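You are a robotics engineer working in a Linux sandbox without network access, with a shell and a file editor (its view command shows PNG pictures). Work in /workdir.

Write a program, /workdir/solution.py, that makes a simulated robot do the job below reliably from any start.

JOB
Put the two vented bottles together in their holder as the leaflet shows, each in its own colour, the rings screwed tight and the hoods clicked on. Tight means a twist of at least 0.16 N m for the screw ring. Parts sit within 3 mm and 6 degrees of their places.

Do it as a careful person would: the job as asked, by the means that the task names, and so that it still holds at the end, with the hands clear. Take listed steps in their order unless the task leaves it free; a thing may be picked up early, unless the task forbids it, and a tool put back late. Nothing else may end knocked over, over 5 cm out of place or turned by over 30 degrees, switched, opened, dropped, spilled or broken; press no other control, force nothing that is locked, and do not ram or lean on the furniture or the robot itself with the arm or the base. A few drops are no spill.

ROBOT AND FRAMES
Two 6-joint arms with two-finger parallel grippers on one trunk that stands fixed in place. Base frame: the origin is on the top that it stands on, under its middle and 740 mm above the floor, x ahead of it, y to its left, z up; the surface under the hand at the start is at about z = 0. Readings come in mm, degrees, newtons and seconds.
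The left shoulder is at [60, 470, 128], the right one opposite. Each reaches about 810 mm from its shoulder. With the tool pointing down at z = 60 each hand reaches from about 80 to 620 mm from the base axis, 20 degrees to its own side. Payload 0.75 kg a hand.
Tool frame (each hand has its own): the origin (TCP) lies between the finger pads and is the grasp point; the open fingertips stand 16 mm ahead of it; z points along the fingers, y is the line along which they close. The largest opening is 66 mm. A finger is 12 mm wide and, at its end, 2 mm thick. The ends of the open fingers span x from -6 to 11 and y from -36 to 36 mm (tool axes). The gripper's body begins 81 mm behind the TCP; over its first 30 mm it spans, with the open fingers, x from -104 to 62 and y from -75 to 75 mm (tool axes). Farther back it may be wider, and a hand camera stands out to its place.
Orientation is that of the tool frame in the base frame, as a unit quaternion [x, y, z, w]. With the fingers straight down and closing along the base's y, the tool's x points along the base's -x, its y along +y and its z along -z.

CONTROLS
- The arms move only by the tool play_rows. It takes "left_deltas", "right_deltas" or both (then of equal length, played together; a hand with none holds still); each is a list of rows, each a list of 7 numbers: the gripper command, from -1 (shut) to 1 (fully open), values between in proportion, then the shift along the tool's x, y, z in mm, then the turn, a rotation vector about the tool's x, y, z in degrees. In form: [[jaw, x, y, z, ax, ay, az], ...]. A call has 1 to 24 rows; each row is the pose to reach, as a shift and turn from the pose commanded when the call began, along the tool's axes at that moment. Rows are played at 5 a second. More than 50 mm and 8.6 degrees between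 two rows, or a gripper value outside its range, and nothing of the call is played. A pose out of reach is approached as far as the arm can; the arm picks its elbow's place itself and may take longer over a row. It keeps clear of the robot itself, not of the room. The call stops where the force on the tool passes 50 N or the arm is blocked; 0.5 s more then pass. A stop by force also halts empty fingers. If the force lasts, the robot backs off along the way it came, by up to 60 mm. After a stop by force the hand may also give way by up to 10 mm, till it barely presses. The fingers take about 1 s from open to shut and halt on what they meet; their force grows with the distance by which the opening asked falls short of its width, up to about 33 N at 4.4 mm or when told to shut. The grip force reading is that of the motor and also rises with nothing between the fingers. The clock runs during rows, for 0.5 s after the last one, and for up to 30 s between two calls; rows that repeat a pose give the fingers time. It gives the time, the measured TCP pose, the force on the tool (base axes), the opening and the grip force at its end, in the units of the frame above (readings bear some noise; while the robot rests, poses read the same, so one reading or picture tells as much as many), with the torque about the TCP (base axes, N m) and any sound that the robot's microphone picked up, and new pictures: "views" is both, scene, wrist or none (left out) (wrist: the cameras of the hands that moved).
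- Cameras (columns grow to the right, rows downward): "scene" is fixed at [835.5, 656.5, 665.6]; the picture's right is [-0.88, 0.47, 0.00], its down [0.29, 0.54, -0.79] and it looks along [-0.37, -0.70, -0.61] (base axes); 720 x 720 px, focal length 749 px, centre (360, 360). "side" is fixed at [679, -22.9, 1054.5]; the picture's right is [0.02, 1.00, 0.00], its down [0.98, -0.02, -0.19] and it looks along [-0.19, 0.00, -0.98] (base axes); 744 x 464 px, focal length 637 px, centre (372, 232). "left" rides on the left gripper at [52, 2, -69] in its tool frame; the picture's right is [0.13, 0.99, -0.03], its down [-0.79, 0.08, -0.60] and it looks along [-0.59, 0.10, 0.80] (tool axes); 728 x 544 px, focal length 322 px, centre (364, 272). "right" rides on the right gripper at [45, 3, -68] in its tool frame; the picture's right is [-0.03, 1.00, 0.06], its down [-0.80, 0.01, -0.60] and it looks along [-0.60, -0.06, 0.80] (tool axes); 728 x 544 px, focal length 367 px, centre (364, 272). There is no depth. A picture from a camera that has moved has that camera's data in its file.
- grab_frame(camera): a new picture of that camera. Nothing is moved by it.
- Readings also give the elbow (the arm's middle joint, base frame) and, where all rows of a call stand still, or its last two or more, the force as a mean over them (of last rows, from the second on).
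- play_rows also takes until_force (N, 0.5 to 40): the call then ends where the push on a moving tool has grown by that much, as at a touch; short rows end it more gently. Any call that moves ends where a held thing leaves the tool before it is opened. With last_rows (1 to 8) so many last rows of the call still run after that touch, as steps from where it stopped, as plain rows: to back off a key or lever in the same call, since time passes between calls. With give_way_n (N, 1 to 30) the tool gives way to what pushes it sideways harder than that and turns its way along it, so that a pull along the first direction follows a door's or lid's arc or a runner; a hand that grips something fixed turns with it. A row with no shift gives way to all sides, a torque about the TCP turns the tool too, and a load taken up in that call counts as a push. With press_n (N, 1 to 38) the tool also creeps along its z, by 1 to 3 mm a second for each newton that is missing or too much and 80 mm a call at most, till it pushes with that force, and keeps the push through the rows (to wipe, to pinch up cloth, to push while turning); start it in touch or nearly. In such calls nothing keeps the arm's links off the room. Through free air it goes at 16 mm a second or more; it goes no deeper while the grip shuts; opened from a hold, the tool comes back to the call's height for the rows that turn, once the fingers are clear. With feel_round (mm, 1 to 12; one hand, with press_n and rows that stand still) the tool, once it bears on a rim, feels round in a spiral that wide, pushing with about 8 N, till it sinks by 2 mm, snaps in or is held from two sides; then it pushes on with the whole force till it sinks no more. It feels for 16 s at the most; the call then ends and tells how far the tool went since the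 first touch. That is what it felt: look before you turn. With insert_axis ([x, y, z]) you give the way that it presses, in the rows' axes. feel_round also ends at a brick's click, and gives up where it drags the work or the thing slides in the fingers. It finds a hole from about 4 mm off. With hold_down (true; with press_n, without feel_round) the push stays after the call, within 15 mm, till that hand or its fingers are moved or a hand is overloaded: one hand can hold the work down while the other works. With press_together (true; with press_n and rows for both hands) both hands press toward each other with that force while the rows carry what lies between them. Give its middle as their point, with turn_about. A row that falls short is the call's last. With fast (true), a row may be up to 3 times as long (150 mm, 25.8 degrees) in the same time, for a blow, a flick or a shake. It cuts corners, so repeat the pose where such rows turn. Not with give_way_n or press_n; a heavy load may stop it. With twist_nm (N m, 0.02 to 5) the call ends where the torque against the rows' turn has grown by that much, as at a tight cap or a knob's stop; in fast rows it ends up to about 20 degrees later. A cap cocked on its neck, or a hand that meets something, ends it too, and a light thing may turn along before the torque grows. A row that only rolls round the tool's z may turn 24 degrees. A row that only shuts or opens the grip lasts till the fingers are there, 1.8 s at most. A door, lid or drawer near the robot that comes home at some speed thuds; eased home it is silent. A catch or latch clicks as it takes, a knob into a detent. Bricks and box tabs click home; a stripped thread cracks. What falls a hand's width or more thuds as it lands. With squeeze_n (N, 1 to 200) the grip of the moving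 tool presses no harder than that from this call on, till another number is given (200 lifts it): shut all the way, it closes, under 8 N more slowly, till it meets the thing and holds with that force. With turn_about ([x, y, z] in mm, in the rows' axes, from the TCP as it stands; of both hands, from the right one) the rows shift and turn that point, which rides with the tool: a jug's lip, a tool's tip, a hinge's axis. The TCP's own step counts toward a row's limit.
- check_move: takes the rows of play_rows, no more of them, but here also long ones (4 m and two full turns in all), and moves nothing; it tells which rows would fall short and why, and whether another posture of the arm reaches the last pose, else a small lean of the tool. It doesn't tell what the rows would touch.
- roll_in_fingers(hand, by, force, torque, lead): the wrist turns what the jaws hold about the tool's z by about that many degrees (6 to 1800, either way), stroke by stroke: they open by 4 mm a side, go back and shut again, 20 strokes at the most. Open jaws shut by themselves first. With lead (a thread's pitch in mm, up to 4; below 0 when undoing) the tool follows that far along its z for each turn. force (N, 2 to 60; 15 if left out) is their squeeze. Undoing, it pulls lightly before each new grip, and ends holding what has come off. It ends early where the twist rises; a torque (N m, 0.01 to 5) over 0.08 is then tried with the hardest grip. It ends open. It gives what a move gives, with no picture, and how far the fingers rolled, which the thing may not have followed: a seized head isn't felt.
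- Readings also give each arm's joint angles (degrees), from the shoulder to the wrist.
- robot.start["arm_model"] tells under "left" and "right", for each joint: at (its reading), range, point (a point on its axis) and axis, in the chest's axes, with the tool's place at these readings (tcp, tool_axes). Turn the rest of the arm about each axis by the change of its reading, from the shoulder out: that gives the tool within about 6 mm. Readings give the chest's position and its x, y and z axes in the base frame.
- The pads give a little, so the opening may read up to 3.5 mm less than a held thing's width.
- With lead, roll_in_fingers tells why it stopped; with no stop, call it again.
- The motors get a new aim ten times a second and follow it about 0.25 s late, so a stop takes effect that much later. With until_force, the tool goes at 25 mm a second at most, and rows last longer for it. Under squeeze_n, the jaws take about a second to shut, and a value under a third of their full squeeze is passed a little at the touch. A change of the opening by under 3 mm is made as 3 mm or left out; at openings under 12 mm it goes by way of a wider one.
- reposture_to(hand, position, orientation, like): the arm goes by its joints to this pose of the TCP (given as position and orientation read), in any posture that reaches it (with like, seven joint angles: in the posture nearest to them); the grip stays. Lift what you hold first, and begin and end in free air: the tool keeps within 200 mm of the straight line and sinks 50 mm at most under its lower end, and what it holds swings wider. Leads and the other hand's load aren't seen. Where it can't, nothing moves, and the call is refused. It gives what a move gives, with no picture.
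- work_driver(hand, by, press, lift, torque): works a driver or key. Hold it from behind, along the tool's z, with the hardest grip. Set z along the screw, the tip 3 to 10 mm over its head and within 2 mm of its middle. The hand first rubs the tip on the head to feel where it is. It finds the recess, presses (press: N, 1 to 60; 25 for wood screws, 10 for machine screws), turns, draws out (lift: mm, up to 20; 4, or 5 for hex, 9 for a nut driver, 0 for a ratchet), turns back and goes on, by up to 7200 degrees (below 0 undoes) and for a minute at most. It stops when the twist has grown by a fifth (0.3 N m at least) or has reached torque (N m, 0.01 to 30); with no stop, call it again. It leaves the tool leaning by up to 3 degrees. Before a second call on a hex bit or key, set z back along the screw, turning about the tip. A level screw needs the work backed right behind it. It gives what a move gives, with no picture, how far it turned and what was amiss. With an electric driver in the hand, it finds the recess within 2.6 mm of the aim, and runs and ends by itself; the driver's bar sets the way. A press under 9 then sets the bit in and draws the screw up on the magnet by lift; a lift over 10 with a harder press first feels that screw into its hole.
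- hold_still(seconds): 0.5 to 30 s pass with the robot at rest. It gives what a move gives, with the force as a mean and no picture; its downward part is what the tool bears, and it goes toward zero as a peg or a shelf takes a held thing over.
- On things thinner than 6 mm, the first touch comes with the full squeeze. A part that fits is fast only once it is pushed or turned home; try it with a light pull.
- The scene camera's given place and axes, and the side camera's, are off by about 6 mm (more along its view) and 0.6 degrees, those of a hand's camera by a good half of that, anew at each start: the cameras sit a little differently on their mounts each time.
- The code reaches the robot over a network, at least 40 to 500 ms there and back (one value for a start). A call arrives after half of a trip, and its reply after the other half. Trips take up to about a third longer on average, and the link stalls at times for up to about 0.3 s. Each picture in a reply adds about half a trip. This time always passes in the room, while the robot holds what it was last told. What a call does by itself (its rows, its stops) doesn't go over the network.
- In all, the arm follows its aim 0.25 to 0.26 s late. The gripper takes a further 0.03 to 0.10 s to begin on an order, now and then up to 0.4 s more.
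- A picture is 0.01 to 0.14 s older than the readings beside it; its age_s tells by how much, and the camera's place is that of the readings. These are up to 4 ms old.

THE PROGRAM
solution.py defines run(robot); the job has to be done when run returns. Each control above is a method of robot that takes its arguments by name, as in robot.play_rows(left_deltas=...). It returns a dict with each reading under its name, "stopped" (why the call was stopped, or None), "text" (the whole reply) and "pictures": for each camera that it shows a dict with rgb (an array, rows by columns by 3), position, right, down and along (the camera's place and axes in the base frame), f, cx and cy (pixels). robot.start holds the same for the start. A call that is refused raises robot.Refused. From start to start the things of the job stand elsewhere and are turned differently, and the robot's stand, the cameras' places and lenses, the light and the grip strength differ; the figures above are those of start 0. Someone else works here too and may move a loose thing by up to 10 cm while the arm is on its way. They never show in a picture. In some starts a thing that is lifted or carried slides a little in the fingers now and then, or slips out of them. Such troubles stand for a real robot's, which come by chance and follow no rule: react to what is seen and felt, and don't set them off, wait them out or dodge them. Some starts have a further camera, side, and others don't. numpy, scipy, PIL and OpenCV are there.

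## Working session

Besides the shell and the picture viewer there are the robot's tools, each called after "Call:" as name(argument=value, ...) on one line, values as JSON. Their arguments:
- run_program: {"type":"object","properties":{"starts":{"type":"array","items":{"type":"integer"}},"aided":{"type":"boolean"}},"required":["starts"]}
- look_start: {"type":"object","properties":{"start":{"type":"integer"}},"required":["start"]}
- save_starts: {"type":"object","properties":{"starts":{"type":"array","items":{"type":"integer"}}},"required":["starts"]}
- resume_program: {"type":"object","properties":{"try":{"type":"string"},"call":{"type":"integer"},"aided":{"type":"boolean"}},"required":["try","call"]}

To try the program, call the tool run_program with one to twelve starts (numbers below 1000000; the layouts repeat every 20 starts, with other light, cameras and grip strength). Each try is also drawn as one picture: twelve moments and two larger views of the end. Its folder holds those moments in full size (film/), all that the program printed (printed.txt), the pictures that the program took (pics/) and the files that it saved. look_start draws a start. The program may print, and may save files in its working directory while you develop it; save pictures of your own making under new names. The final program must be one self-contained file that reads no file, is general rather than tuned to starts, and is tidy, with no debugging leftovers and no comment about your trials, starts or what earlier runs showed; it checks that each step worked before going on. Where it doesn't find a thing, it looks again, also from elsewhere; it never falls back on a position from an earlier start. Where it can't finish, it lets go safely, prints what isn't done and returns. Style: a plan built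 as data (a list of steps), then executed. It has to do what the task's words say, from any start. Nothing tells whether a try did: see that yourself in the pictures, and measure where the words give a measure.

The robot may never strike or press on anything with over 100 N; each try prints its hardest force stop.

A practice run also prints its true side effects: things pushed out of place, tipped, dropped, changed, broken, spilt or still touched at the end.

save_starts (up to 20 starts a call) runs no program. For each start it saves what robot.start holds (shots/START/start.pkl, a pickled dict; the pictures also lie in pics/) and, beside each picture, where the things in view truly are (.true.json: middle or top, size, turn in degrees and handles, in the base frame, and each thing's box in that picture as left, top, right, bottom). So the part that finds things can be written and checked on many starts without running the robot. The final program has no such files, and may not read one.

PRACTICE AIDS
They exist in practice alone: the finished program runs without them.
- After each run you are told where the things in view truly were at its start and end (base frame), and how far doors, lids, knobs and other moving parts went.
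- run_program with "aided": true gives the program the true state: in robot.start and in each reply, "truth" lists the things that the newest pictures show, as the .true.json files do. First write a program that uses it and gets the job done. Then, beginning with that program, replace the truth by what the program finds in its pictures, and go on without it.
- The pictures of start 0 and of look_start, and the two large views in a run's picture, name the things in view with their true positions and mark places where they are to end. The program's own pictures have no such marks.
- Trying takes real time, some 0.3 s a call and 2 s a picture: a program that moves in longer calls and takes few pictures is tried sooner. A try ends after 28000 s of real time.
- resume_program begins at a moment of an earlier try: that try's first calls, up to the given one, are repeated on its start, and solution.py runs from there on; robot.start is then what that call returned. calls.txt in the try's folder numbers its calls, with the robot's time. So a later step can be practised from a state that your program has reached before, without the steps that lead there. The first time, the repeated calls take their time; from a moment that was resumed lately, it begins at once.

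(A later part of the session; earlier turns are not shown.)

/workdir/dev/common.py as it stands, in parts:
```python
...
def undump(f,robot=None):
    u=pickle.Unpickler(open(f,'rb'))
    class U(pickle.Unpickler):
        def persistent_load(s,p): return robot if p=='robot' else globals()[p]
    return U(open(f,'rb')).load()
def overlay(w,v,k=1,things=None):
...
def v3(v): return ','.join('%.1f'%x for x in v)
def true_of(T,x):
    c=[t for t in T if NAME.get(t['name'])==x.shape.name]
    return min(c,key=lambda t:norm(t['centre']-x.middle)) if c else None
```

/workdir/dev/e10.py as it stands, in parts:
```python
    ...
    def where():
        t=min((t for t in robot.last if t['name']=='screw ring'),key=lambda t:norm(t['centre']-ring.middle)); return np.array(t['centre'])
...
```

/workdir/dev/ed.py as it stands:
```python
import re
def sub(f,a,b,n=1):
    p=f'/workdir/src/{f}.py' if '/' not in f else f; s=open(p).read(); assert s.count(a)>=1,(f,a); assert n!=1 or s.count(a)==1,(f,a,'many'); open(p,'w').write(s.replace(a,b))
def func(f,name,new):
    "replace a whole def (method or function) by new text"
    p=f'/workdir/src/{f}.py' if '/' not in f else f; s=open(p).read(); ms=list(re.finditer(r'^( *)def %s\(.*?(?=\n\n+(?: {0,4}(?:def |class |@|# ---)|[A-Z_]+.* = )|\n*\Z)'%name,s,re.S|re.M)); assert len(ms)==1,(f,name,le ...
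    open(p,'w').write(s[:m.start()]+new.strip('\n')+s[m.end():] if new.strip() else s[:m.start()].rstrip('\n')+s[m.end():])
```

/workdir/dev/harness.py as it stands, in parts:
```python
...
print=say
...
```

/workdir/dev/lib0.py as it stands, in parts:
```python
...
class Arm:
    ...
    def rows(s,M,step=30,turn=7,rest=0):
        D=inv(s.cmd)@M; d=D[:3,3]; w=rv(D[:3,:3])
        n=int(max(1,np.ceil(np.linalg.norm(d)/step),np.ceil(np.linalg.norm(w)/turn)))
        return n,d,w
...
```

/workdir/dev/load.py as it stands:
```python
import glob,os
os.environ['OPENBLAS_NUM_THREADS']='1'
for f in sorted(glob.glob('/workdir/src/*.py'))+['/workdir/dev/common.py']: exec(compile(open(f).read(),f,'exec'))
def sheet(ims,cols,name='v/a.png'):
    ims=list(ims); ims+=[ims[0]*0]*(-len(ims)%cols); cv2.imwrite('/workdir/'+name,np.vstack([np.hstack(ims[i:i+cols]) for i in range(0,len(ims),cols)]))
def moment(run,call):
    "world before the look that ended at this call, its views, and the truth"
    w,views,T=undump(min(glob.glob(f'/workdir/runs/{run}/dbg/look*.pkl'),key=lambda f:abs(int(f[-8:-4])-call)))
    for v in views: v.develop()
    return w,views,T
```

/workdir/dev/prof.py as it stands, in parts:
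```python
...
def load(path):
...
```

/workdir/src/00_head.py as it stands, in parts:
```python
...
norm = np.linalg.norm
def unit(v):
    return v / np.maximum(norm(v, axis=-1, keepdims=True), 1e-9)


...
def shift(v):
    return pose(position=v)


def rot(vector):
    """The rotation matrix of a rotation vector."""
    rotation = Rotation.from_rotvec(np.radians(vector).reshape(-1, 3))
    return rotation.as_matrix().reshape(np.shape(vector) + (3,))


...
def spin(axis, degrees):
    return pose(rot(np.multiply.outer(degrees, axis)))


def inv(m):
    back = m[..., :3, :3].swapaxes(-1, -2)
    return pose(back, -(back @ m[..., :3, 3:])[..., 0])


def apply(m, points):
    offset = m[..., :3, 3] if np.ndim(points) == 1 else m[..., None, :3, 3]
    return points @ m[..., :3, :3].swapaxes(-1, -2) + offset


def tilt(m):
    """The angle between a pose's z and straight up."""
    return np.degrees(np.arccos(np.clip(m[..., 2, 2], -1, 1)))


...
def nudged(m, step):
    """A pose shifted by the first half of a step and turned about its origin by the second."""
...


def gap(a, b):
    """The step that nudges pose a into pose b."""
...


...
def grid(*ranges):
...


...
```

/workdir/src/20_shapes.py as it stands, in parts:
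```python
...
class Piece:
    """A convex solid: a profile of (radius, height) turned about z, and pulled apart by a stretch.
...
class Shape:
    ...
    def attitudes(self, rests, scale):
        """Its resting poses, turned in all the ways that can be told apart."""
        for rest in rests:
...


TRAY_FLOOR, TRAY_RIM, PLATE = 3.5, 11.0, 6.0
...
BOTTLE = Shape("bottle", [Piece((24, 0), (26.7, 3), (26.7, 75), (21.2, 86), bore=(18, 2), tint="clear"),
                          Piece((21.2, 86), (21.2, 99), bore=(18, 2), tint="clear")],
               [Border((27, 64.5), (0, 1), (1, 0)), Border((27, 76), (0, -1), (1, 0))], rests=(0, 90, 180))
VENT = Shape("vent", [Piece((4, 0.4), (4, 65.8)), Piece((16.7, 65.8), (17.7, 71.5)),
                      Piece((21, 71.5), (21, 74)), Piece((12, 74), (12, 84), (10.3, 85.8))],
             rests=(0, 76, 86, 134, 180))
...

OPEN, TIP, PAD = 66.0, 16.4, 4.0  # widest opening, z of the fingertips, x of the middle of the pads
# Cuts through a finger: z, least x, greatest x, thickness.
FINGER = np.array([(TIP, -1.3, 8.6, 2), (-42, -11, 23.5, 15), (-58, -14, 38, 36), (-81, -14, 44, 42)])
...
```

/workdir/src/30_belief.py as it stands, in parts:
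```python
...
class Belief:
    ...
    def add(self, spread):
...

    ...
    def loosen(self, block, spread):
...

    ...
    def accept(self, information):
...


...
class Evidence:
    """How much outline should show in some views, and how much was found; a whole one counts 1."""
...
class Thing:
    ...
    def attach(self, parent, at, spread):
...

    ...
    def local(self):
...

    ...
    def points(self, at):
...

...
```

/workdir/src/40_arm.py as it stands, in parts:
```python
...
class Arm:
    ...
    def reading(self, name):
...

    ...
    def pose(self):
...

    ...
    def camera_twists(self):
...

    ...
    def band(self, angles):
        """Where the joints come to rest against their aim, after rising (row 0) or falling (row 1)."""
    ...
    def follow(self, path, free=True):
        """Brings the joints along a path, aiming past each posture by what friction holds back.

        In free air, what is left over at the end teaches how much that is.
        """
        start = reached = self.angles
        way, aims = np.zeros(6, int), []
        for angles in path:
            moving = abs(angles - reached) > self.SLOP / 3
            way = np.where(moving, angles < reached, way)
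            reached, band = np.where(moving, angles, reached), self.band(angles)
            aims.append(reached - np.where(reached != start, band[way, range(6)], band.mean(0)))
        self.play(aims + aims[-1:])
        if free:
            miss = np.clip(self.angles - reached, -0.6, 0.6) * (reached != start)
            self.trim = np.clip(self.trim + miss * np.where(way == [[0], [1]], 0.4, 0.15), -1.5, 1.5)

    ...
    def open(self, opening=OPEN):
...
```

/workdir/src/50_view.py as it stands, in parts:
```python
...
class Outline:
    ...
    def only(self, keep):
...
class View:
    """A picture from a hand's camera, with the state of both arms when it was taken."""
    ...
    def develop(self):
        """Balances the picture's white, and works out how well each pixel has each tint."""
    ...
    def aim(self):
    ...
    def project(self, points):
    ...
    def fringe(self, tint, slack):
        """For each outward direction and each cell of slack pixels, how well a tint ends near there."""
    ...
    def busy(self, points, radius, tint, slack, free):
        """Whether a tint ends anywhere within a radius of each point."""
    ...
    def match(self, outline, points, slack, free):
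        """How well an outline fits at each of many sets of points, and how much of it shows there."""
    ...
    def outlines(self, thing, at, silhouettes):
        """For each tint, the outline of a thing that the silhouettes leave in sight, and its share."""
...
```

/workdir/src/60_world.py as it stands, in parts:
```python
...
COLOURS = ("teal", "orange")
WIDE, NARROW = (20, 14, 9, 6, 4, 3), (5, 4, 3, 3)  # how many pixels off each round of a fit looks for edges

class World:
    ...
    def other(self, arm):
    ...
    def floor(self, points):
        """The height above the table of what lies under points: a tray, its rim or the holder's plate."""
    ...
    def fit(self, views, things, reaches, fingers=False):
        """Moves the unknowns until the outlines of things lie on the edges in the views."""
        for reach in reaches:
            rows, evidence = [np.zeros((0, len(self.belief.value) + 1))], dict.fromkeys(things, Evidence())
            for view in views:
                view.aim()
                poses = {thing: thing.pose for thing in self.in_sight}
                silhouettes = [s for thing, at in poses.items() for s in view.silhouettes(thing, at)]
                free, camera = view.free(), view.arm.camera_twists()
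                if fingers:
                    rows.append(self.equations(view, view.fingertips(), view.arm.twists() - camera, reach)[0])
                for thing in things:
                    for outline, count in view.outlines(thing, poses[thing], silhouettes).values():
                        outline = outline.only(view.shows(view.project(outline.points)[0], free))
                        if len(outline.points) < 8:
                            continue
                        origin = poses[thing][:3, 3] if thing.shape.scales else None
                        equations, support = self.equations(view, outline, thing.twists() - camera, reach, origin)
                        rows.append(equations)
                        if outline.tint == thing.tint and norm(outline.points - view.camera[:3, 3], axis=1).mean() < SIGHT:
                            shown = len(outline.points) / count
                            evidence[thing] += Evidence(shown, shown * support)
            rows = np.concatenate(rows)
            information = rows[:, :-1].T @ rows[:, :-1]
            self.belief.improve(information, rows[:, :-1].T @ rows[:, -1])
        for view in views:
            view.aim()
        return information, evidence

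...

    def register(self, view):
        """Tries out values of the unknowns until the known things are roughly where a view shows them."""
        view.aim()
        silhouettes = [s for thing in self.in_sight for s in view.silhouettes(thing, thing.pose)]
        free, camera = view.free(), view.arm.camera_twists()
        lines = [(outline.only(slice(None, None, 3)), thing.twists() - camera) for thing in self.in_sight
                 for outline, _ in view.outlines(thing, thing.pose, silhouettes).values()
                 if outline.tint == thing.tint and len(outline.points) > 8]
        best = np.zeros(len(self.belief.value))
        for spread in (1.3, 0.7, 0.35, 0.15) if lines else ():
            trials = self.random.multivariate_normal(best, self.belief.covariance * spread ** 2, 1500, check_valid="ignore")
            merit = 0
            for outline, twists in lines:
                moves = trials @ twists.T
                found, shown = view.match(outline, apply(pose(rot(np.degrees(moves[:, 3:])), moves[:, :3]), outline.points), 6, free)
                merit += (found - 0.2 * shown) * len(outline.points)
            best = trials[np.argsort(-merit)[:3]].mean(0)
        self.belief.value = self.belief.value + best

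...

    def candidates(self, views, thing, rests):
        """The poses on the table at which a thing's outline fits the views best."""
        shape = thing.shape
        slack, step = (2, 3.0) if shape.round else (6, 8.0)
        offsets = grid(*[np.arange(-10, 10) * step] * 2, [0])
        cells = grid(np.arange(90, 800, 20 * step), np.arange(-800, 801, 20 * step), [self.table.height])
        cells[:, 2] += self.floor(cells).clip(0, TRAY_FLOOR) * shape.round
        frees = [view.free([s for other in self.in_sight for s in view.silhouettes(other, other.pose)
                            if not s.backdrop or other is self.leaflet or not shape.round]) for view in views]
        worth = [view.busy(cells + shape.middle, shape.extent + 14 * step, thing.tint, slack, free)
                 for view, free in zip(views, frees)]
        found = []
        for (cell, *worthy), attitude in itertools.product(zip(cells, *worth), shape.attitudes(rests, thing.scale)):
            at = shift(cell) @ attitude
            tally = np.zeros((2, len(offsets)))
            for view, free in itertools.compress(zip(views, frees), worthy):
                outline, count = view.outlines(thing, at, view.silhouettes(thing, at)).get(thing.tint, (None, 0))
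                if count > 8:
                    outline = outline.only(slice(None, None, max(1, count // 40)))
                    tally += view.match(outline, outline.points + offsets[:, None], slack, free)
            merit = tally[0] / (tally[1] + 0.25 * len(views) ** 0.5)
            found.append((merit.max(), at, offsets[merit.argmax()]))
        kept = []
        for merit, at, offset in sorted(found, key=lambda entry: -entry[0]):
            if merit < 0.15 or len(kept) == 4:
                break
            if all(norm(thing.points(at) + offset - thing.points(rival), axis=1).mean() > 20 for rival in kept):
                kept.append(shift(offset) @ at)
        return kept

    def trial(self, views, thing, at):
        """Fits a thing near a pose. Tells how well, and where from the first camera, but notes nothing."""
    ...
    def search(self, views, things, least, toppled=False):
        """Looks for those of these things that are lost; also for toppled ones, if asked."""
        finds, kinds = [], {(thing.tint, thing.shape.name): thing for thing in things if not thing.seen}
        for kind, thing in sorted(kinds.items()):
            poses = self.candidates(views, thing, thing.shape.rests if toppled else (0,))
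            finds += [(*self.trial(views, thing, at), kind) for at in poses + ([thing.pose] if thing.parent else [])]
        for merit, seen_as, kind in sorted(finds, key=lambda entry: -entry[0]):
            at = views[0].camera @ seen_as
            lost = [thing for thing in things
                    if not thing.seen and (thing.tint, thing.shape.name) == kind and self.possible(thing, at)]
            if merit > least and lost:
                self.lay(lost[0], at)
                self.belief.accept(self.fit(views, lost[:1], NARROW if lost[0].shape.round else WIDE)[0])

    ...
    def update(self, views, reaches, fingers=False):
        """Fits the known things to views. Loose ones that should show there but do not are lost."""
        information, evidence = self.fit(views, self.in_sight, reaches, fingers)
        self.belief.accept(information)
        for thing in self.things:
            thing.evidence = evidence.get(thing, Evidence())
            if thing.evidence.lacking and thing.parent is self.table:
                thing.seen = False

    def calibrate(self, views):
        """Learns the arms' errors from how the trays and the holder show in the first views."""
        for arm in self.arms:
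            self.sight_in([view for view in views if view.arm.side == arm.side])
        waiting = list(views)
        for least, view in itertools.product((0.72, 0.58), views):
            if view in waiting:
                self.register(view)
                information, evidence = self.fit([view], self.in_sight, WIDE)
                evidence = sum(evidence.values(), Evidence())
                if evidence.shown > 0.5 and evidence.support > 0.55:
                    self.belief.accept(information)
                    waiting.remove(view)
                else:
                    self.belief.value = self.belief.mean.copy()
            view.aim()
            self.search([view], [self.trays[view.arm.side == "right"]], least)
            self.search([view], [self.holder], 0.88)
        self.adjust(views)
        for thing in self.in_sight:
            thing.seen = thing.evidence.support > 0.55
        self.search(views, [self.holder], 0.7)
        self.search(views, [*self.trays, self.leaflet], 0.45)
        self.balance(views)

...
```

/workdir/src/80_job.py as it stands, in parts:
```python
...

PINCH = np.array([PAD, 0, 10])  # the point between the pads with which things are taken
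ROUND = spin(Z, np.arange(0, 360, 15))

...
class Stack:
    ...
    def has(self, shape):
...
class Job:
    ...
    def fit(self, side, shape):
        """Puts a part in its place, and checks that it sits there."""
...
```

```bash
cd /workdir && cat > dev/settles.py <<'E'
import sys,glob,numpy as np
np.set_printoptions(precision=1,suppress=True)
for r in sys.argv[1:]:
    A=np.array([[float(l.split()[2])]+[float(x) for x in l.split('-> ')[1].split(',')] for f in glob.glob(f'/workdir/runs/{r}*/my.txt') for l in open(f) if '  settle' in l])
    print(r,len(A),'calls %.1f'%A[:,0].mean(),'xy',np.percentile(np.hypot(A[:,1],A[:,2]),(50,90,99,100)),'z',np.percentile(abs(A[:,3]),(50,90,99,100)),'tilt',np.percentile(np.hypot(A[:,4],A[:,5]),(50,90,99,100)))
E
python3 dev/settles.py 017 019; python3 - <<'E'
import pickle,numpy as np
np.set_printoptions(precision=2,suppress=True,linewidth=200)
for p in pickle.load(open('/workdir/runs/019_start3/plays.pkl','rb')):
    if 66<=p[0]<=71: print(p[0],'want',p[4][-1]-p[3],'got',p[6]-p[3],'read-aim',(p[6]-p[5])[:3])
E
```

```text
017 234 calls 1.6 xy [0.5 0.9 1.8 2.2] z [0.7 1.7 2.5 5.5] tilt [0.4 1.7 4.3 6.4]
019 20 calls 2.4 xy [0.7 1.2 3.2 3.6] z [0.9 1.9 4.6 5.1] tilt [3.  3.6 3.8 3.8]
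66 want [-0.    0.1   0.59  0.   -0.69 -0.01] got [ 0.02  0.35  0.25  0.08 -0.46 -0.07] read-aim [ 0.22  0.92 -0.14]
68 want [ 0.   -0.28  0.   -0.12  0.65  3.37] got [-0.03  0.02 -0.54 -0.06  0.87  3.14] read-aim [0.17 2.43 0.22]
69 want [0.   0.   0.   0.   0.35 0.  ] got [-0.01 -0.   -0.79  0.12  0.81  0.05] read-aim [ 0.19  1.49 -0.02]
70 want [0.   0.45 0.   0.   0.37 0.47] got [-0.03  0.79 -0.63  0.24  0.38  0.56] read-aim [0.17 1.06 0.13]
71 want [ 0.    0.    0.   -0.24  0.66  0.  ] got [ 0.03  0.01 -0.88 -0.09  0.74  0.16] read-aim [ 0.24  1.61 -0.12]
```

```bash
cd /workdir && python3 - <<'E'
import sys; sys.path.insert(0,'dev')
from ed import *
sub('20_shapes','''[Piece((4, 0.4), (4, 65.8)), Piece((16.7, 65.8), (17.7, 71.5)),
                      Piece((21, 71.5), (21, 74)), Piece((12, 74), (12, 84), (10.3, 85.8))]''','''[Piece((3, 0), (3.85, 2), (3.85, 66)), Piece((15.8, 66), (16.7, 67.2), (17.1, 72)),
                      Piece((20.9, 72), (20.9, 74.4)), Piece((12, 74.4), (11.3, 83.8), (9.8, 85.8))]''')
sub('40_arm','''            miss = np.clip(self.angles - reached, -0.6, 0.6) * (reached != start)
''','''            strayed = (reached == start) & (abs(self.angles - start) > 0.25)
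            way = np.where(strayed, self.angles < start, way)
            miss = np.clip(self.angles - self.aim - band[way, range(6)], -0.6, 0.6) * (strayed | (reached != start))
''')
func('30_belief','shake','''
    def shake(self, strength=1.0):
        """Allows for it having shifted a little on what it stands on."""
        if isinstance(self.parent, Thing):
            self.parent.shake(strength)
            self.world.belief.loosen(self.block, (0.4, 0.4, 0.1, 0.4, 0.4, 0))
        else:
            self.world.belief.loosen(self.block, np.multiply(strength, (1.5, 1.5, 0, 0, 0, 1)))
''')
sub('60_world','''                        rows.append(equations)
''','''                        if thing is not view.arm.held or len(things) == 1:
                            rows.append(equations)
''')
sub('60_world','''        """Moves the unknowns until the outlines of things lie on the edges in the views."""''',
'''        """Moves the unknowns until the outlines of things lie on the edges in the views.

        A hand's view of its own load counts only where that load is fitted by itself.
        """''')
func('60_world','register','''
    def register(self, views):
        """Tries out values of the unknowns until the known things are roughly where the views show them."""
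        self.belief.value, lines = self.belief.mean.copy(), []
        for view in views:
            view.aim()
            silhouettes = [s for thing in self.in_sight for s in view.silhouettes(thing, thing.pose)]
            free, camera = view.free(), view.arm.camera_twists()
            lines += [(view, free, outline.only(slice(None, None, 3)), thing.twists() - camera)
                      for thing in self.in_sight for outline, _ in view.outlines(thing, thing.pose, silhouettes).values()
                      if outline.tint == thing.tint and len(outline.points) > 8]
        best = np.zeros(len(self.belief.value))
        for spread in (1.3, 0.7, 0.35, 0.15) if lines else ():
            trials = self.random.multivariate_normal(best, self.belief.covariance * spread ** 2, 1500, check_valid="ignore")
            merit = 0
            for view, free, outline, twists in lines:
                moves = trials @ twists.T
                found, shown = view.match(outline, apply(pose(rot(np.degrees(moves[:, 3:])), moves[:, :3]), outline.points), 6, free)
                merit += (found - 0.2 * shown) * len(outline.points)
            best = trials[np.argsort(-merit)[:3]].mean(0)
        self.belief.value += best
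''')
E
grep -n 'fringes' src/*.py
```

```text
src/50_view.py:77:        self.fringes = {}
src/50_view.py:96:        if (tint, slack) not in self.fringes:
src/50_view.py:106:            self.fringes = {(tint, slack): (255 * np.array(layers)).astype(np.uint8)}
src/50_view.py:107:        return self.fringes[tint, slack]
```

```bash
cd /workdir && python3 - <<'E'
import sys; sys.path.insert(0,'dev')
from ed import *
sub('50_view','''            self.fringes = {(tint, slack): (255 * np.array(layers)).astype(np.uint8)}
''','''            if sum(fringe.size for fringe in self.fringes.values()) > 1e6:
                self.fringes.clear()
            self.fringes[tint, slack] = (255 * np.array(layers)).astype(np.uint8)
''')
sub('60_world','self.register(view)','self.register([view])')
sub('80_job','''PINCH = np.array([PAD, 0, 10])  # the point between the pads with which things are taken
''','')
sub('20_shapes','''OPEN, TIP, PAD = 66.0, 16.4, 4.0  # widest opening, z of the fingertips, x of the middle of the pads
''','''OPEN, TIP = 66.0, 16.4  # the widest opening, and the z of the fingertips
PINCH = np.array([4.0, 0, 10])  # the point between the pads with which things are taken
''')
func('60_world','candidates','''
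    def match(self, sights, thing, at, offsets, slack, doubt):
        """How well a thing's outline fits some (view, free pixels) at each offset from a pose."""
        tally = np.zeros((2, len(offsets)))
        for view, free in sights:
            outline, count = view.outlines(thing, at, view.silhouettes(thing, at)).get(thing.tint, (None, 0))
            if count > 8:
                outline = outline.only(slice(None, None, max(1, count // 40)))
                tally += view.match(outline, outline.points + offsets[:, None], slack, free)
        return tally[0] / (tally[1] + doubt)

    def resting(self, views, thing, rests):
        """For each patch of the table and each attitude, how well a thing fits there at best, and where."""
        shape = thing.shape
        slack, step = (2, 3.0) if shape.round else (6, 8.0)
        offsets = grid(*[np.arange(-10, 10) * step] * 2, [0])
        cells = grid(np.arange(90, 800, 20 * step), np.arange(-800, 801, 20 * step), [self.table.height])
        cells[:, 2] += self.floor(cells).clip(0, TRAY_FLOOR) * shape.round
        sights = [(view, view.free([s for other in self.in_sight for s in view.silhouettes(other, other.pose)
                                    if not s.backdrop or other is self.leaflet or not shape.round])) for view in views]
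        worth = [view.busy(cells + shape.middle, shape.extent + 14 * step, thing.tint, slack, free)
                 for view, free in sights]
        for (cell, *worthy), attitude in itertools.product(zip(cells, *worth), shape.attitudes(rests, thing.scale)):
            if any(worthy):
                at = shift(cell) @ attitude
                merit = self.match(itertools.compress(sights, worthy), thing, at, offsets, slack, len(views) ** 0.5 / 4)
                yield merit.max(), shift(offsets[merit.argmax()]) @ at

    def leaning(self, views, thing):
        """For each lean, how well a part fits at best near where it last was, and where."""
        offsets = grid(np.arange(-18, 19, 3), np.arange(-18, 19, 3), np.arange(-6, 19, 3))
        sights, middle = [(view, view.free()) for view in views], shift(thing.shape.middle * thing.scale)
        for lean in grid([0], [0], [0], *[np.arange(-42, 43, 14)] * 2, [0]):
            at = nudged(thing.pose @ middle, lean) @ inv(middle)
            merit = self.match(sights, thing, at, offsets, 2, len(views) ** 0.5 / 4)
            yield merit.max(), shift(offsets[merit.argmax()]) @ at

    def candidates(self, views, thing, toppled):
        """A few distinct poses at which a thing's outline fits the views best."""
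        found, kept = list(self.resting(views, thing, thing.shape.rests if toppled else (0,))), []
        if toppled and thing.parent and thing.shape.round:
            found += self.leaning(views, thing)
        for merit, at in sorted(found, key=lambda entry: -entry[0]):
            if merit < 0.15 or len(kept) == 4:
                break
            if all(norm(thing.points(at) - thing.points(rival), axis=1).mean() > 15 for rival in kept):
                kept.append(at)
        return kept + [thing.pose] if thing.parent else kept
''')
sub('60_world','''            poses = self.candidates(views, thing, thing.shape.rests if toppled else (0,))
            finds += [(*self.trial(views, thing, at), kind) for at in poses + ([thing.pose] if thing.parent else [])]
''','''            finds += [(*self.trial(views, thing, at), kind) for at in self.candidates(views, thing, toppled)]
''')
func('60_world','look','''
    def follow_load(self, view):
        """Notes where the part in a camera's own hand has slid to between the pads, if it has."""
        part, tool = view.arm.held, view.arm.pose
        steps, turns = grid(np.arange(-12, 13), [0], np.arange(-10, 15)) @ tool[:3, :3].T, np.arange(-32, 33, 4)
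        poses = tool @ shift(PINCH) @ spin(Y, turns) @ shift(-PINCH) @ part.local
        merit = np.array([self.match([(view, view.free())], part, at, steps, 6, 0.1) for at in poses])
        merit -= 0.008 * np.add.outer(abs(turns), norm(steps, axis=1))
        turn, step = np.unravel_index(merit.argmax(), merit.shape)
        at = shift(steps[step]) @ poses[turn]
        aside = np.cross(part.points(at) - part.points(part.pose), unit(part.middle - view.camera[:3, 3]))
        if merit.max() > 0.2 and norm(aside, axis=1).mean() > 2:
            part.attach(part.parent, at, (1, 0.5, 1, 1, 1, 1))
            self.belief.accept(self.fit([view], [part], WIDE[2:])[0])

    def look(self, *arms):
        """Takes a picture with each arm, and brings the model up to date. Returns the views."""
        views = [View(arm, self.other(arm)) for arm in arms]
        for view in views:
            if view.arm.held:
                self.follow_load(view)
        self.update(views, WIDE)
        return views
''')
sub('60_world','''        information, evidence = self.fit(views, self.in_sight, reaches, fingers)
        self.belief.accept(information)
''','''        information, evidence = self.fit(views, self.in_sight, reaches, fingers)
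        if reaches is WIDE and sum(evidence.values(), Evidence()).support < 0.5:
            self.register(views)
            information, evidence = self.fit(views, self.in_sight, reaches)
        self.belief.accept(information)
''')
E
grep -n PAD src/*.py; cat > dev/slides.py <<'E'
from load import *
import collections
R=collections.defaultdict(list); rng=np.random.default_rng(0); t0=time.time()
for run in sys.argv[1:]:
    last=None; k=0
    for f in sorted(glob.glob(f'/workdir/runs/{run}/dbg/look*.pkl')):
        n=int(f[-8:-4])
        if n<60 or os.path.getsize(f)>5e6: continue
        w,views,T=undump(f); arm=next((a for a in w.arms if a.held),None)
        if not arm: last=None; continue
        x=arm.held
        if str(x)!=last: k+=1; last=str(x); L0=x.local; i=0
        if k>10: break
        i+=1
        if i>3: continue
        v=next(v for v in views if v.arm.side==arm.side); v.develop()
        for d in (0,4,8):
            x.attach(arm,shift(Z*d)@arm.pose@L0,(1,.5,1,1,1,1)); B=x.local; w.follow_load(v); m=shift(x.shape.middle if x.shape is not VENT else Z*70); g=gap(L0@m,x.local@m)[[0,2,4]]
            R[x.shape.name,d].append([*g,not np.allclose(B,x.local)])
            if (d==0 and R[x.shape.name,d][-1][3]) or abs(g).max()>4.5: print(run[9:],n,x.shape.name,d,g)
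for k in sorted(R): A=np.array(R[k]); print(k,len(A),'mean',A[:,:3].mean(0),'sd',A[:,:3].std(0),'moved %.2f'%A[:,3].mean())
print(time.time()-t0)
E
python3 dev/slides.py 017_start15 017_start19 017_start4 017_start2 017_start3
```

```text
15 149 vent 8 [-0.9  3.0 -4.6]
15 152 vent 0 [ -1.9   6.4 -11.2]
15 152 vent 4 [ -1.9   6.3 -11.1]
15 152 vent 8 [-1.4  4.8 -7.6]
15 201 vent 0 [-1.9  4.6  1.4]
15 201 vent 8 [ 0.8 -8.0 -0.0]
15 207 vent 0 [ 3.2  4.8 -0.8]
15 207 vent 4 [ 3.2  4.7 -0.8]
15 207 vent 8 [ 2.8  5.5 -1.5]
15 211 vent 0 [3.5 4.5 0.3]
15 211 vent 4 [ 3.3  4.8 -0.1]
15 279 vent 0 [ -0.8   7.8 -11.5]
15 279 vent 4 [ -0.8   7.1 -11.6]
15 283 vent 0 [ -0.5   6.9 -12.1]
15 283 vent 4 [ -0.5   6.9 -12.0]
15 283 vent 8 [  0.0   5.2 -11.2]
15 290 vent 0 [ -0.0   5.4 -11.2]
15 290 vent 4 [ -0.4   6.3 -11.5]
15 290 vent 8 [ -0.1   5.4 -11.4]
15 324 teat 4 [-2.2  4.9  1.4]
15 349 teat 4 [-1.4  5.2 -0.2]
15 349 teat 8 [-1.5  4.7  0.5]
15 356 teat 8 [-1.6  4.5  0.4]
19 196 vent 8 [ 0.5 -8.0  0.0]
19 201 vent 4 [ 1.9  6.4 -0.9]
19 201 vent 8 [ 1.7  7.1 -0.9]
19 205 vent 0 [ 2.4  5.5 -0.2]
19 205 vent 4 [ 2.3  5.9 -0.4]
19 205 vent 8 [ 1.9  6.7 -0.9]
19 240 teat 4 [-1.8  7.5 -0.1]
19 245 teat 4 [-1.9  7.6 -0.1]
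19 492 hood 8 [-5.2  4.1 -0.1]
4 73 bottle 8 [ 0.0 -8.0 -0.0]
4 78 bottle 8 [ 0.1 -8.0  0.0]
4 82 bottle 8 [-0.1 -8.0  0.0]
4 105 bottle 8 [ 0.0 -8.0  0.0]
4 110 bottle 8 [ 0.0 -8.0  0.0]
4 113 bottle 8 [ 0.0 -8.0 -0.0]
4 141 vent 0 [-2.1  3.8 -6.8]
4 141 vent 4 [-2.1  3.9 -6.8]
4 141 vent 8 [-2.1  3.9 -6.9]
4 145 vent 0 [-2.1  3.9 -6.8]
4 145 vent 4 [-2.1  3.9 -6.9]
4 145 vent 8 [-2.1  3.9 -6.9]
4 173 vent 0 [ -3.6   7.6 -10.2]
4 173 vent 4 [ -4.3   8.9 -11.1]
4 173 vent 8 [-3.3  7.1 -9.8]
4 208 teat 4 [-1.7  5.2 -0.5]
4 208 teat 8 [-2.4  5.9 -0.2]
2 144 vent 8 [-1.2 -7.9  0.0]
2 148 vent 0 [-2.1  3.7 -7.8]
2 148 vent 4 [ -1.0  -1.4 -12.3]
2 148 vent 8 [ -0.8  -2.3 -12.3]
2 173 vent 8 [ 1.4 -7.4 -0.0]
2 178 vent 0 [ 7.4  4.9 -0.7]
2 178 vent 4 [ 7.8  4.3 -0.3]
2 178 vent 8 [ 6.2  8.2 -4.0]
2 183 vent 0 [7.9 3.5 0.7]
2 183 vent 4 [7.7 4.0 0.4]
2 183 vent 8 [ 5.4  9.0 -0.4]
3 148 vent 0 [-1.2  3.4 -6.8]
3 148 vent 4 [ -2.1   6.1 -10.9]
3 148 vent 8 [-1.1  3.0 -6.4]
3 219 teat 4 [-3.0  5.5  0.3]
3 219 teat 8 [-2.5  4.5  1.3]
3 248 teat 4 [-3.2  4.8  1.8]
3 257 teat 4 [-2.8  4.6  1.3]
3 289 ring 0 [ 3.9 -1.5 -0.3]
3 294 ring 0 [ 3.8 -1.3 -0.3]
3 301 ring 0 [ 3.9 -1.4 -0.3]
('bottle', 0) 30 mean [-0.0 -0.0  0.0] sd [0.0 0.0 0.0] moved 0.00
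('bottle', 4) 30 mean [-0.3 -0.6 -0.3] sd [0.5 2.2 1.0] moved 0.77
('bottle', 8) 30 mean [-0.2 -1.6 -0.5] sd [0.4 3.6 1.3] moved 0.80
('hood', 0) 21 mean [-0.0  0.0  0.0] sd [0.0 0.0 0.0] moved 0.00
('hood', 4) 21 mean [-0.6  0.8 -0.6] sd [1.5 3.2 1.2] moved 0.81
('hood', 8) 21 mean [-1.3  2.0 -0.5] sd [1.8 2.2 0.9] moved 1.00
('ring', 0) 27 mean [ 0.4 -0.2 -0.0] sd [1.2 0.4 0.1] moved 0.11
('ring', 4) 27 mean [-0.1  0.4 -0.4] sd [1.4 0.7 0.9] moved 1.00
('ring', 8) 27 mean [-0.1  0.4 -0.5] sd [1.5 0.7 1.0] moved 1.00
('teat', 0) 30 mean [ 0.0 -0.0  0.0] sd [0.0 0.0 0.0] moved 0.00
('teat', 4) 30 mean [-1.8  3.8  1.2] sd [0.7 1.9 0.8] moved 0.97
('teat', 8) 30 mean [-1.6  3.4  1.4] sd [0.7 1.0 0.7] moved 1.00
('vent', 0) 33 mean [ 0.3  2.3 -2.5] sd [2.3 2.7 4.4] moved 0.45
('vent', 4) 33 mean [-0.1  1.6 -2.9] sd [2.7 4.3 4.7] moved 0.70
('vent', 8) 33 mean [-0.0  1.8 -2.7] sd [2.2 4.4 3.9] moved 0.88
54.608904123306274
```

```bash
cd /workdir && cat > /tmp/t.py <<'E'
import sys; sys.path.insert(0,'/workdir/dev')
from load import *
ims=[]
for run,c0,c in (('017_start15',145,145),('017_start15',145,152),('017_start4',137,141),('017_start4',165,173),('017_start19',236,236),('017_start19',236,240),('017_start3',289,289),('017_start4',73,73)):
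    w,views,T=moment(run,c0); L0=next(a.held for a in w.arms if a.held).local
    w,views,T=moment(run,c); arm=next(a for a in w.arms if a.held); x=arm.held; x.attach(arm,arm.pose@L0,(1,)*6); v=next(v for v in views if v.arm.side==arm.side); v.aim()
    P=v.project(x.points(x.pose))[0].clip(0,v.size); m=(P.min(0)+P.max(0))/2; h=max(np.ptp(P,axis=0).max()*.6,25); k=min(190/h,6)
    im=overlay(w,v,k,[x]); ims.append(cv2.getRectSubPix(im,(380,380),tuple((m+.5)*k)))
sheet(ims,4)
E
python3 /tmp/t.py
```

```text
(no output)
```

View /workdir/v/a.png

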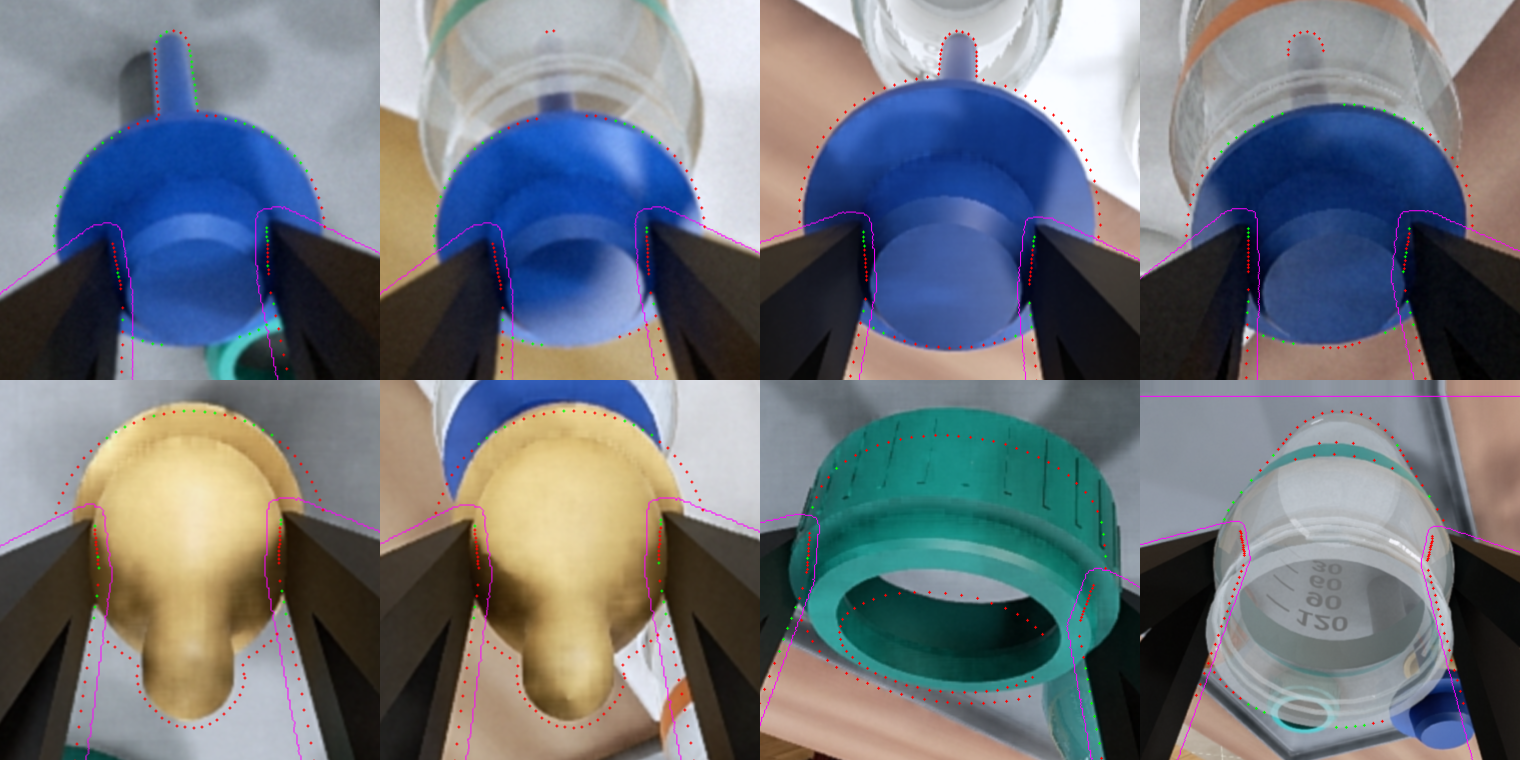

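```bash
cd /workdir && python3 - <<'E'
import sys; sys.path.insert(0,'dev')
from ed import *
func('60_world','follow_load','''
    def follow_load(self, view):
        """Notes where the part in a camera's own hand has slid to between the pads, if it has."""
        part, tool, sights = view.arm.held, view.arm.pose, [(view, view.free())]
        steps, turns = grid(np.arange(-12, 13), [0], np.arange(-10, 15)) @ tool[:3, :3].T, np.arange(-32, 33, 4)
        poses = tool @ shift(PINCH) @ spin(Y, turns) @ shift(-PINCH) @ part.local
        change = np.add.outer(abs(turns), norm(steps, axis=1))
        merit = np.array([self.match(sights, part, at, steps, 10, 0.1) for at in poses]) - 0.008 * change
        if merit.max() > 1.2 * merit[change == 0] + 0.1:
            turn, step = np.unravel_index(merit.argmax(), merit.shape)
            part.attach(part.parent, shift(steps[step]) @ poses[turn], (0.5, 0.5, 0.5, 0.5, 0.3, 0.5))
            self.belief.accept(self.fit([view], [part], NARROW)[0])
            self.belief.loosen(part.block, HELD)
''')
sub('60_world','''WIDE, NARROW =''','''HELD = (1, 0.5, 1.5, 0.7, 1, 0.7)  # the spread of a part's pose between the pads
WIDE, NARROW =''')
E
python3 dev/slides.py 017_start15 017_start19 017_start4 017_start2 017_start3 | grep -v 'teat [48] \|vent [48] \|bottle 8 '
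```

```text
15 211 vent 0 [ 2.7  5.8 -0.1]
15 471 ring 8 [-1.4 -7.9 -0.0]
15 585 hood 4 [-4.4  5.8 -0.0]
19 205 vent 0 [2.6 5.4 0.0]
4 464 hood 0 [-2.8  3.5 -0.0]
4 469 hood 0 [-3.3  3.9 -0.1]
2 178 vent 0 [6.8 4.6 0.3]
2 183 vent 0 [8.2 2.4 0.1]
2 479 hood 4 [-3.7  5.7 -0.0]
2 479 hood 8 [-2.9  5.0 -0.0]
3 289 ring 0 [3.3 2.4 0.2]
3 294 ring 0 [3.1 2.8 0.0]
3 301 ring 0 [3.1 3.0 0.0]
('bottle', 0) 30 mean [-0.0 -0.0  0.0] sd [0.0 0.0 0.0] moved 0.00
('bottle', 4) 30 mean [ 0.1 -1.1 -0.0] sd [0.4 1.9 0.1] moved 0.80
('bottle', 8) 30 mean [ 0.4 -2.8 -0.7] sd [0.8 3.0 1.5] moved 1.00
('hood', 0) 21 mean [-0.3  0.4 -0.0] sd [0.9 1.1 0.0] moved 0.10
('hood', 4) 21 mean [-1.3  1.3 -0.0] sd [1.5 3.4 0.1] moved 0.76
('hood', 8) 21 mean [-1.1  2.2 -0.4] sd [1.8 2.0 1.2] moved 1.00
('ring', 0) 27 mean [0.3 0.3 0.0] sd [1.0 0.9 0.0] moved 0.11
('ring', 4) 27 mean [-0.0 -2.2 -0.0] sd [1.3 2.4 0.1] moved 0.37
('ring', 8) 27 mean [-0.2  0.6 -0.1] sd [1.3 1.8 0.2] moved 0.96
('teat', 0) 30 mean [ 0.0 -0.0  0.0] sd [0.0 0.0 0.0] moved 0.00
('teat', 4) 30 mean [-1.0 -2.4  0.0] sd [0.8 3.4 0.1] moved 0.17
('teat', 8) 30 mean [-1.7 -1.5  0.1] sd [0.7 6.0 0.1] moved 0.53
('vent', 0) 33 mean [0.6 0.6 0.0] sd [1.9 1.6 0.1] moved 0.12
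('vent', 4) 33 mean [ 0.0 -1.4 -0.7] sd [2.3 4.0 2.8] moved 0.27
('vent', 8) 33 mean [-0.7 -1.1 -2.3] sd [2.8 5.7 4.6] moved 0.58
34.92438721656799
```

```bash
cd /workdir && python3 - <<'E'
import sys; sys.path.insert(0,'dev')
from ed import *
func('60_world','follow_load','''
    def follow_load(self, view):
        """Notes where the part in a camera's own hand has slid to between the pads: most likely, down."""
        part, tool, sights = view.arm.held, view.arm.pose, [(view, view.free())]
        aside = unit(np.cross(Z, tool[:3, 1]))
        slides, turns = grid(np.arange(-10, 11), np.arange(-10, 15)), np.arange(-32, 33, 4)
        steps = slides @ [aside, np.cross(aside, tool[:3, 1])]
        poses = tool @ shift(PINCH) @ spin(Y, turns) @ shift(-PINCH) @ part.local
        doubt = np.add.outer(0.07 * np.sqrt(abs(turns)), np.sqrt(abs(slides)) @ (0.1, 0.025))
        merit = [self.match(sights, part, at, steps, 6, 0.1) for at in poses]
        turn, step = np.unravel_index(np.argmax(merit - doubt), doubt.shape)
        if doubt[turn, step]:
            part.attach(part.parent, shift(steps[step]) @ poses[turn], HELD)
''')
E
python3 dev/slides.py 017_start15 017_start19 017_start4 017_start2 017_start3 > /tmp/o; grep -v '^(' /tmp/o | awk '{printf "%s; ", $0} NR%4==0{print ""}'; echo; grep '^(' /tmp/o
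```

```text
15 83 bottle 0 [ 0.5  0.9 -0.0]; 15 88 bottle 0 [0.5 0.9 0.0]; 15 201 vent 0 [-0.3  3.0  0.0]; 15 207 vent 0 [4.8 1.6 0.0]; 
15 207 vent 4 [4.8 1.6 0.0]; 15 207 vent 8 [4.8 1.6 0.0]; 15 211 vent 0 [4.8 1.5 0.0]; 15 211 vent 4 [4.8 1.5 0.0]; 
15 211 vent 8 [4.8 1.5 0.0]; 15 279 vent 0 [0.6 2.9 0.0]; 15 283 vent 0 [0.4 2.0 0.0]; 15 290 vent 0 [ 0.4  3.0 -0.0]; 
15 345 teat 0 [ 0.2  1.0 -0.0]; 15 349 teat 0 [0.2 1.0 0.0]; 15 388 ring 0 [-0.0  1.0 -0.0]; 15 580 hood 0 [-0.0  2.0  0.0]; 
15 585 hood 0 [-0.1  2.0 -0.0]; 15 590 hood 0 [-0.1  1.0  0.0]; 19 196 vent 0 [-0.1  2.0 -0.0]; 19 201 vent 0 [3.9 0.9 0.0]; 
19 201 vent 4 [4.9 1.2 0.0]; 19 201 vent 8 [4.9 1.2 0.0]; 19 205 vent 0 [ 3.9  0.9 -0.0]; 19 205 vent 8 [ 4.9  1.1 -0.0]; 
19 236 teat 0 [-0.0  2.0 -0.0]; 19 240 teat 0 [ 0.1  2.0 -0.0]; 19 245 teat 0 [ 0.1  2.0 -0.0]; 19 268 teat 0 [ 0.2  1.0 -0.0]; 
19 396 ring 0 [0.2 1.0 0.0]; 19 401 ring 0 [ 0.3  2.0 -0.0]; 4 263 ring 0 [-0.2 -1.0 -0.0]; 4 272 ring 0 [-0.2 -1.0 -0.0]; 
4 438 hood 0 [ 0.4  0.9 -0.0]; 4 464 hood 0 [-2.2  2.3  0.0]; 4 469 hood 0 [-2.8  3.5  0.0]; 4 476 hood 0 [ 0.5  0.9 -0.0]; 
2 140 vent 0 [-0.2 -1.0 -0.0]; 2 144 vent 0 [-0.5 -3.0  0.0]; 2 148 vent 0 [-0.2 -1.0  0.0]; 2 173 vent 0 [-0.8  3.9 -0.0]; 
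2 173 vent 4 [-1.0  5.1 -0.0]; 2 173 vent 8 [-1.2  6.3 -0.0]; 2 178 vent 0 [ 6.8  4.2 -0.0]; 2 178 vent 4 [ 7.6  4.8 -0.0]; 
2 178 vent 8 [ 5.1  3.2 -0.0]; 2 183 vent 0 [ 7.6  4.9 -0.0]; 2 183 vent 4 [ 7.6  4.9 -0.0]; 2 183 vent 8 [ 5.1  3.2 -0.0]; 
2 231 teat 0 [-0.2 -1.0  0.0]; 2 235 teat 0 [-0.2 -1.0 -0.0]; 2 242 teat 0 [-0.2 -1.0 -0.0]; 2 267 teat 0 [0.2 1.0 0.0]; 
2 474 hood 0 [ 0.2  1.0 -0.0]; 2 479 hood 0 [ 0.1  1.0 -0.0]; 2 483 hood 0 [0.2 2.0 0.0]; 2 511 hood 0 [-1.4  3.3  0.0]; 
2 515 hood 0 [ 0.3  3.0 -0.0]; 2 522 hood 0 [ 0.2  1.0 -0.0]; 3 74 bottle 0 [ 0.3  0.9 -0.0]; 3 78 bottle 0 [0.3 0.9 0.0]; 
3 81 bottle 0 [ 0.3  0.9 -0.0]; 3 172 vent 0 [-0.6 -0.8 -0.0]; 3 177 vent 0 [-1.6  1.2 -0.0]; 3 182 vent 0 [-3.9  3.1  0.0]; 
3 289 ring 0 [1.9 3.5 0.0]; 3 294 ring 0 [ 1.9  3.5 -0.0]; 3 301 ring 0 [1.8 3.5 0.0]; 26.283907651901245; 

('bottle', 0) 30 mean [0.1 0.2 0.0] sd [0.2 0.3 0.0] moved 0.17
('bottle', 4) 30 mean [ 0.1 -0.3 -0.0] sd [0.2 1.2 0.0] moved 0.97
('bottle', 8) 30 mean [ 0.1 -0.2 -0.0] sd [0.2 0.9 0.0] moved 1.00
('hood', 0) 21 mean [-0.2  1.1  0.0] sd [0.8 1.2 0.0] moved 0.62
('hood', 4) 21 mean [-0.2  1.1  0.0] sd [0.9 1.3 0.0] moved 1.00
('hood', 8) 21 mean [-0.2  1.4  0.0] sd [0.9 1.3 0.0] moved 1.00
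('ring', 0) 27 mean [0.2 0.5 0.0] sd [0.6 1.2 0.0] moved 0.30
('ring', 4) 27 mean [0.3 1.1 0.0] sd [0.7 1.5 0.0] moved 1.00
('ring', 8) 27 mean [0.3 1.0 0.0] sd [0.7 1.5 0.0] moved 1.00
('teat', 0) 30 mean [ 0.0  0.2 -0.0] sd [0.1 0.8 0.0] moved 0.33
('teat', 4) 30 mean [-0.0 -0.0 -0.0] sd [0.2 1.6 0.0] moved 0.90
('teat', 8) 30 mean [ 0.0  0.5 -0.0] sd [0.2 1.2 0.0] moved 1.00
('vent', 0) 33 mean [0.8 0.9 0.0] sd [2.3 1.7 0.0] moved 0.55
('vent', 4) 33 mean [0.8 0.7 0.0] sd [2.4 2.1 0.0] moved 0.94
('vent', 8) 33 mean [0.7 1.1 0.0] sd [2.1 1.8 0.0] moved 1.00
```

```bash
cd /workdir && cat > /tmp/t.py <<'E'
import sys; sys.path.insert(0,'/workdir/dev')
from load import *
for run,c0,cs in (('017_start15',201,(207,211)),('017_start19',196,(201,205)),('017_start2',173,(178,183)),('017_start3',172,(177,182)),('017_start3',289,(294,301)),('017_start4',464,(469,476))):
  w,views,T=moment(run,c0); L0=next(a.held for a in w.arms if a.held).local
  for c in cs:
    w,views,T=moment(run,c); w.update(views,WIDE); arm=next(a for a in w.arms if a.held); x=arm.held
    b=min((p for p in w.parts if p.shape is BOTTLE),key=lambda p:norm(p.middle-x.middle)); off=b.middle-true_of(T,b)['centre']
    true=true_of(T,x)['centre']+off
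    print(run,c,x,'true middle - rigid, tool axes',v3(apply(inv(arm.pose),true)-apply(L0,x.shape.middle*x.scale)),'tilt',true_of(T,x)['tilt'],'%.0f'%tilt(arm.pose@L0),'lean %.0f'%(180-tilt(arm.pose)),'w',arm.reading('width'))
E
python3 /tmp/t.py
```

```text
017_start15 207 blue vent true middle - rigid, tool axes 1.2,-0.2,5.1 tilt 2 2 lean 72 w 21.1
017_start15 211 blue vent true middle - rigid, tool axes 1.1,-0.3,6.3 tilt 2 2 lean 72 w 21.1
017_start19 201 blue vent true middle - rigid, tool axes 2.4,0.3,7.1 tilt 4 7 lean 76 w 23.2
017_start19 205 blue vent true middle - rigid, tool axes 2.3,0.4,5.6 tilt 5 7 lean 77 w 23.2
017_start2 178 blue vent true middle - rigid, tool axes 7.0,-1.3,1.6 tilt 3 2 lean 58 w 20.5
017_start2 183 blue vent true middle - rigid, tool axes 7.7,-0.6,0.9 tilt 4 3 lean 57 w 20.5
017_start3 177 blue vent true middle - rigid, tool axes -4.3,0.1,1.5 tilt 2 4 lean 53 w 22.0
017_start3 182 blue vent true middle - rigid, tool axes -4.6,0.1,1.1 tilt 1 3 lean 52 w 22.0
017_start3 294 teal ring true middle - rigid, tool axes 4.4,1.1,-0.9 tilt 1 1 lean 28 w 48.3
017_start3 301 teal ring true middle - rigid, tool axes 3.7,0.4,-1.1 tilt 2 1 lean 28 w 48.3
017_start4 469 orange hood true middle - rigid, tool axes -3.8,-0.0,2.7 tilt 4 5 lean 25 w 49.0
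017_start4 476 orange hood true middle - rigid, tool axes -2.8,-1.0,2.1 tilt 1 2 lean 28 w 50.8
```

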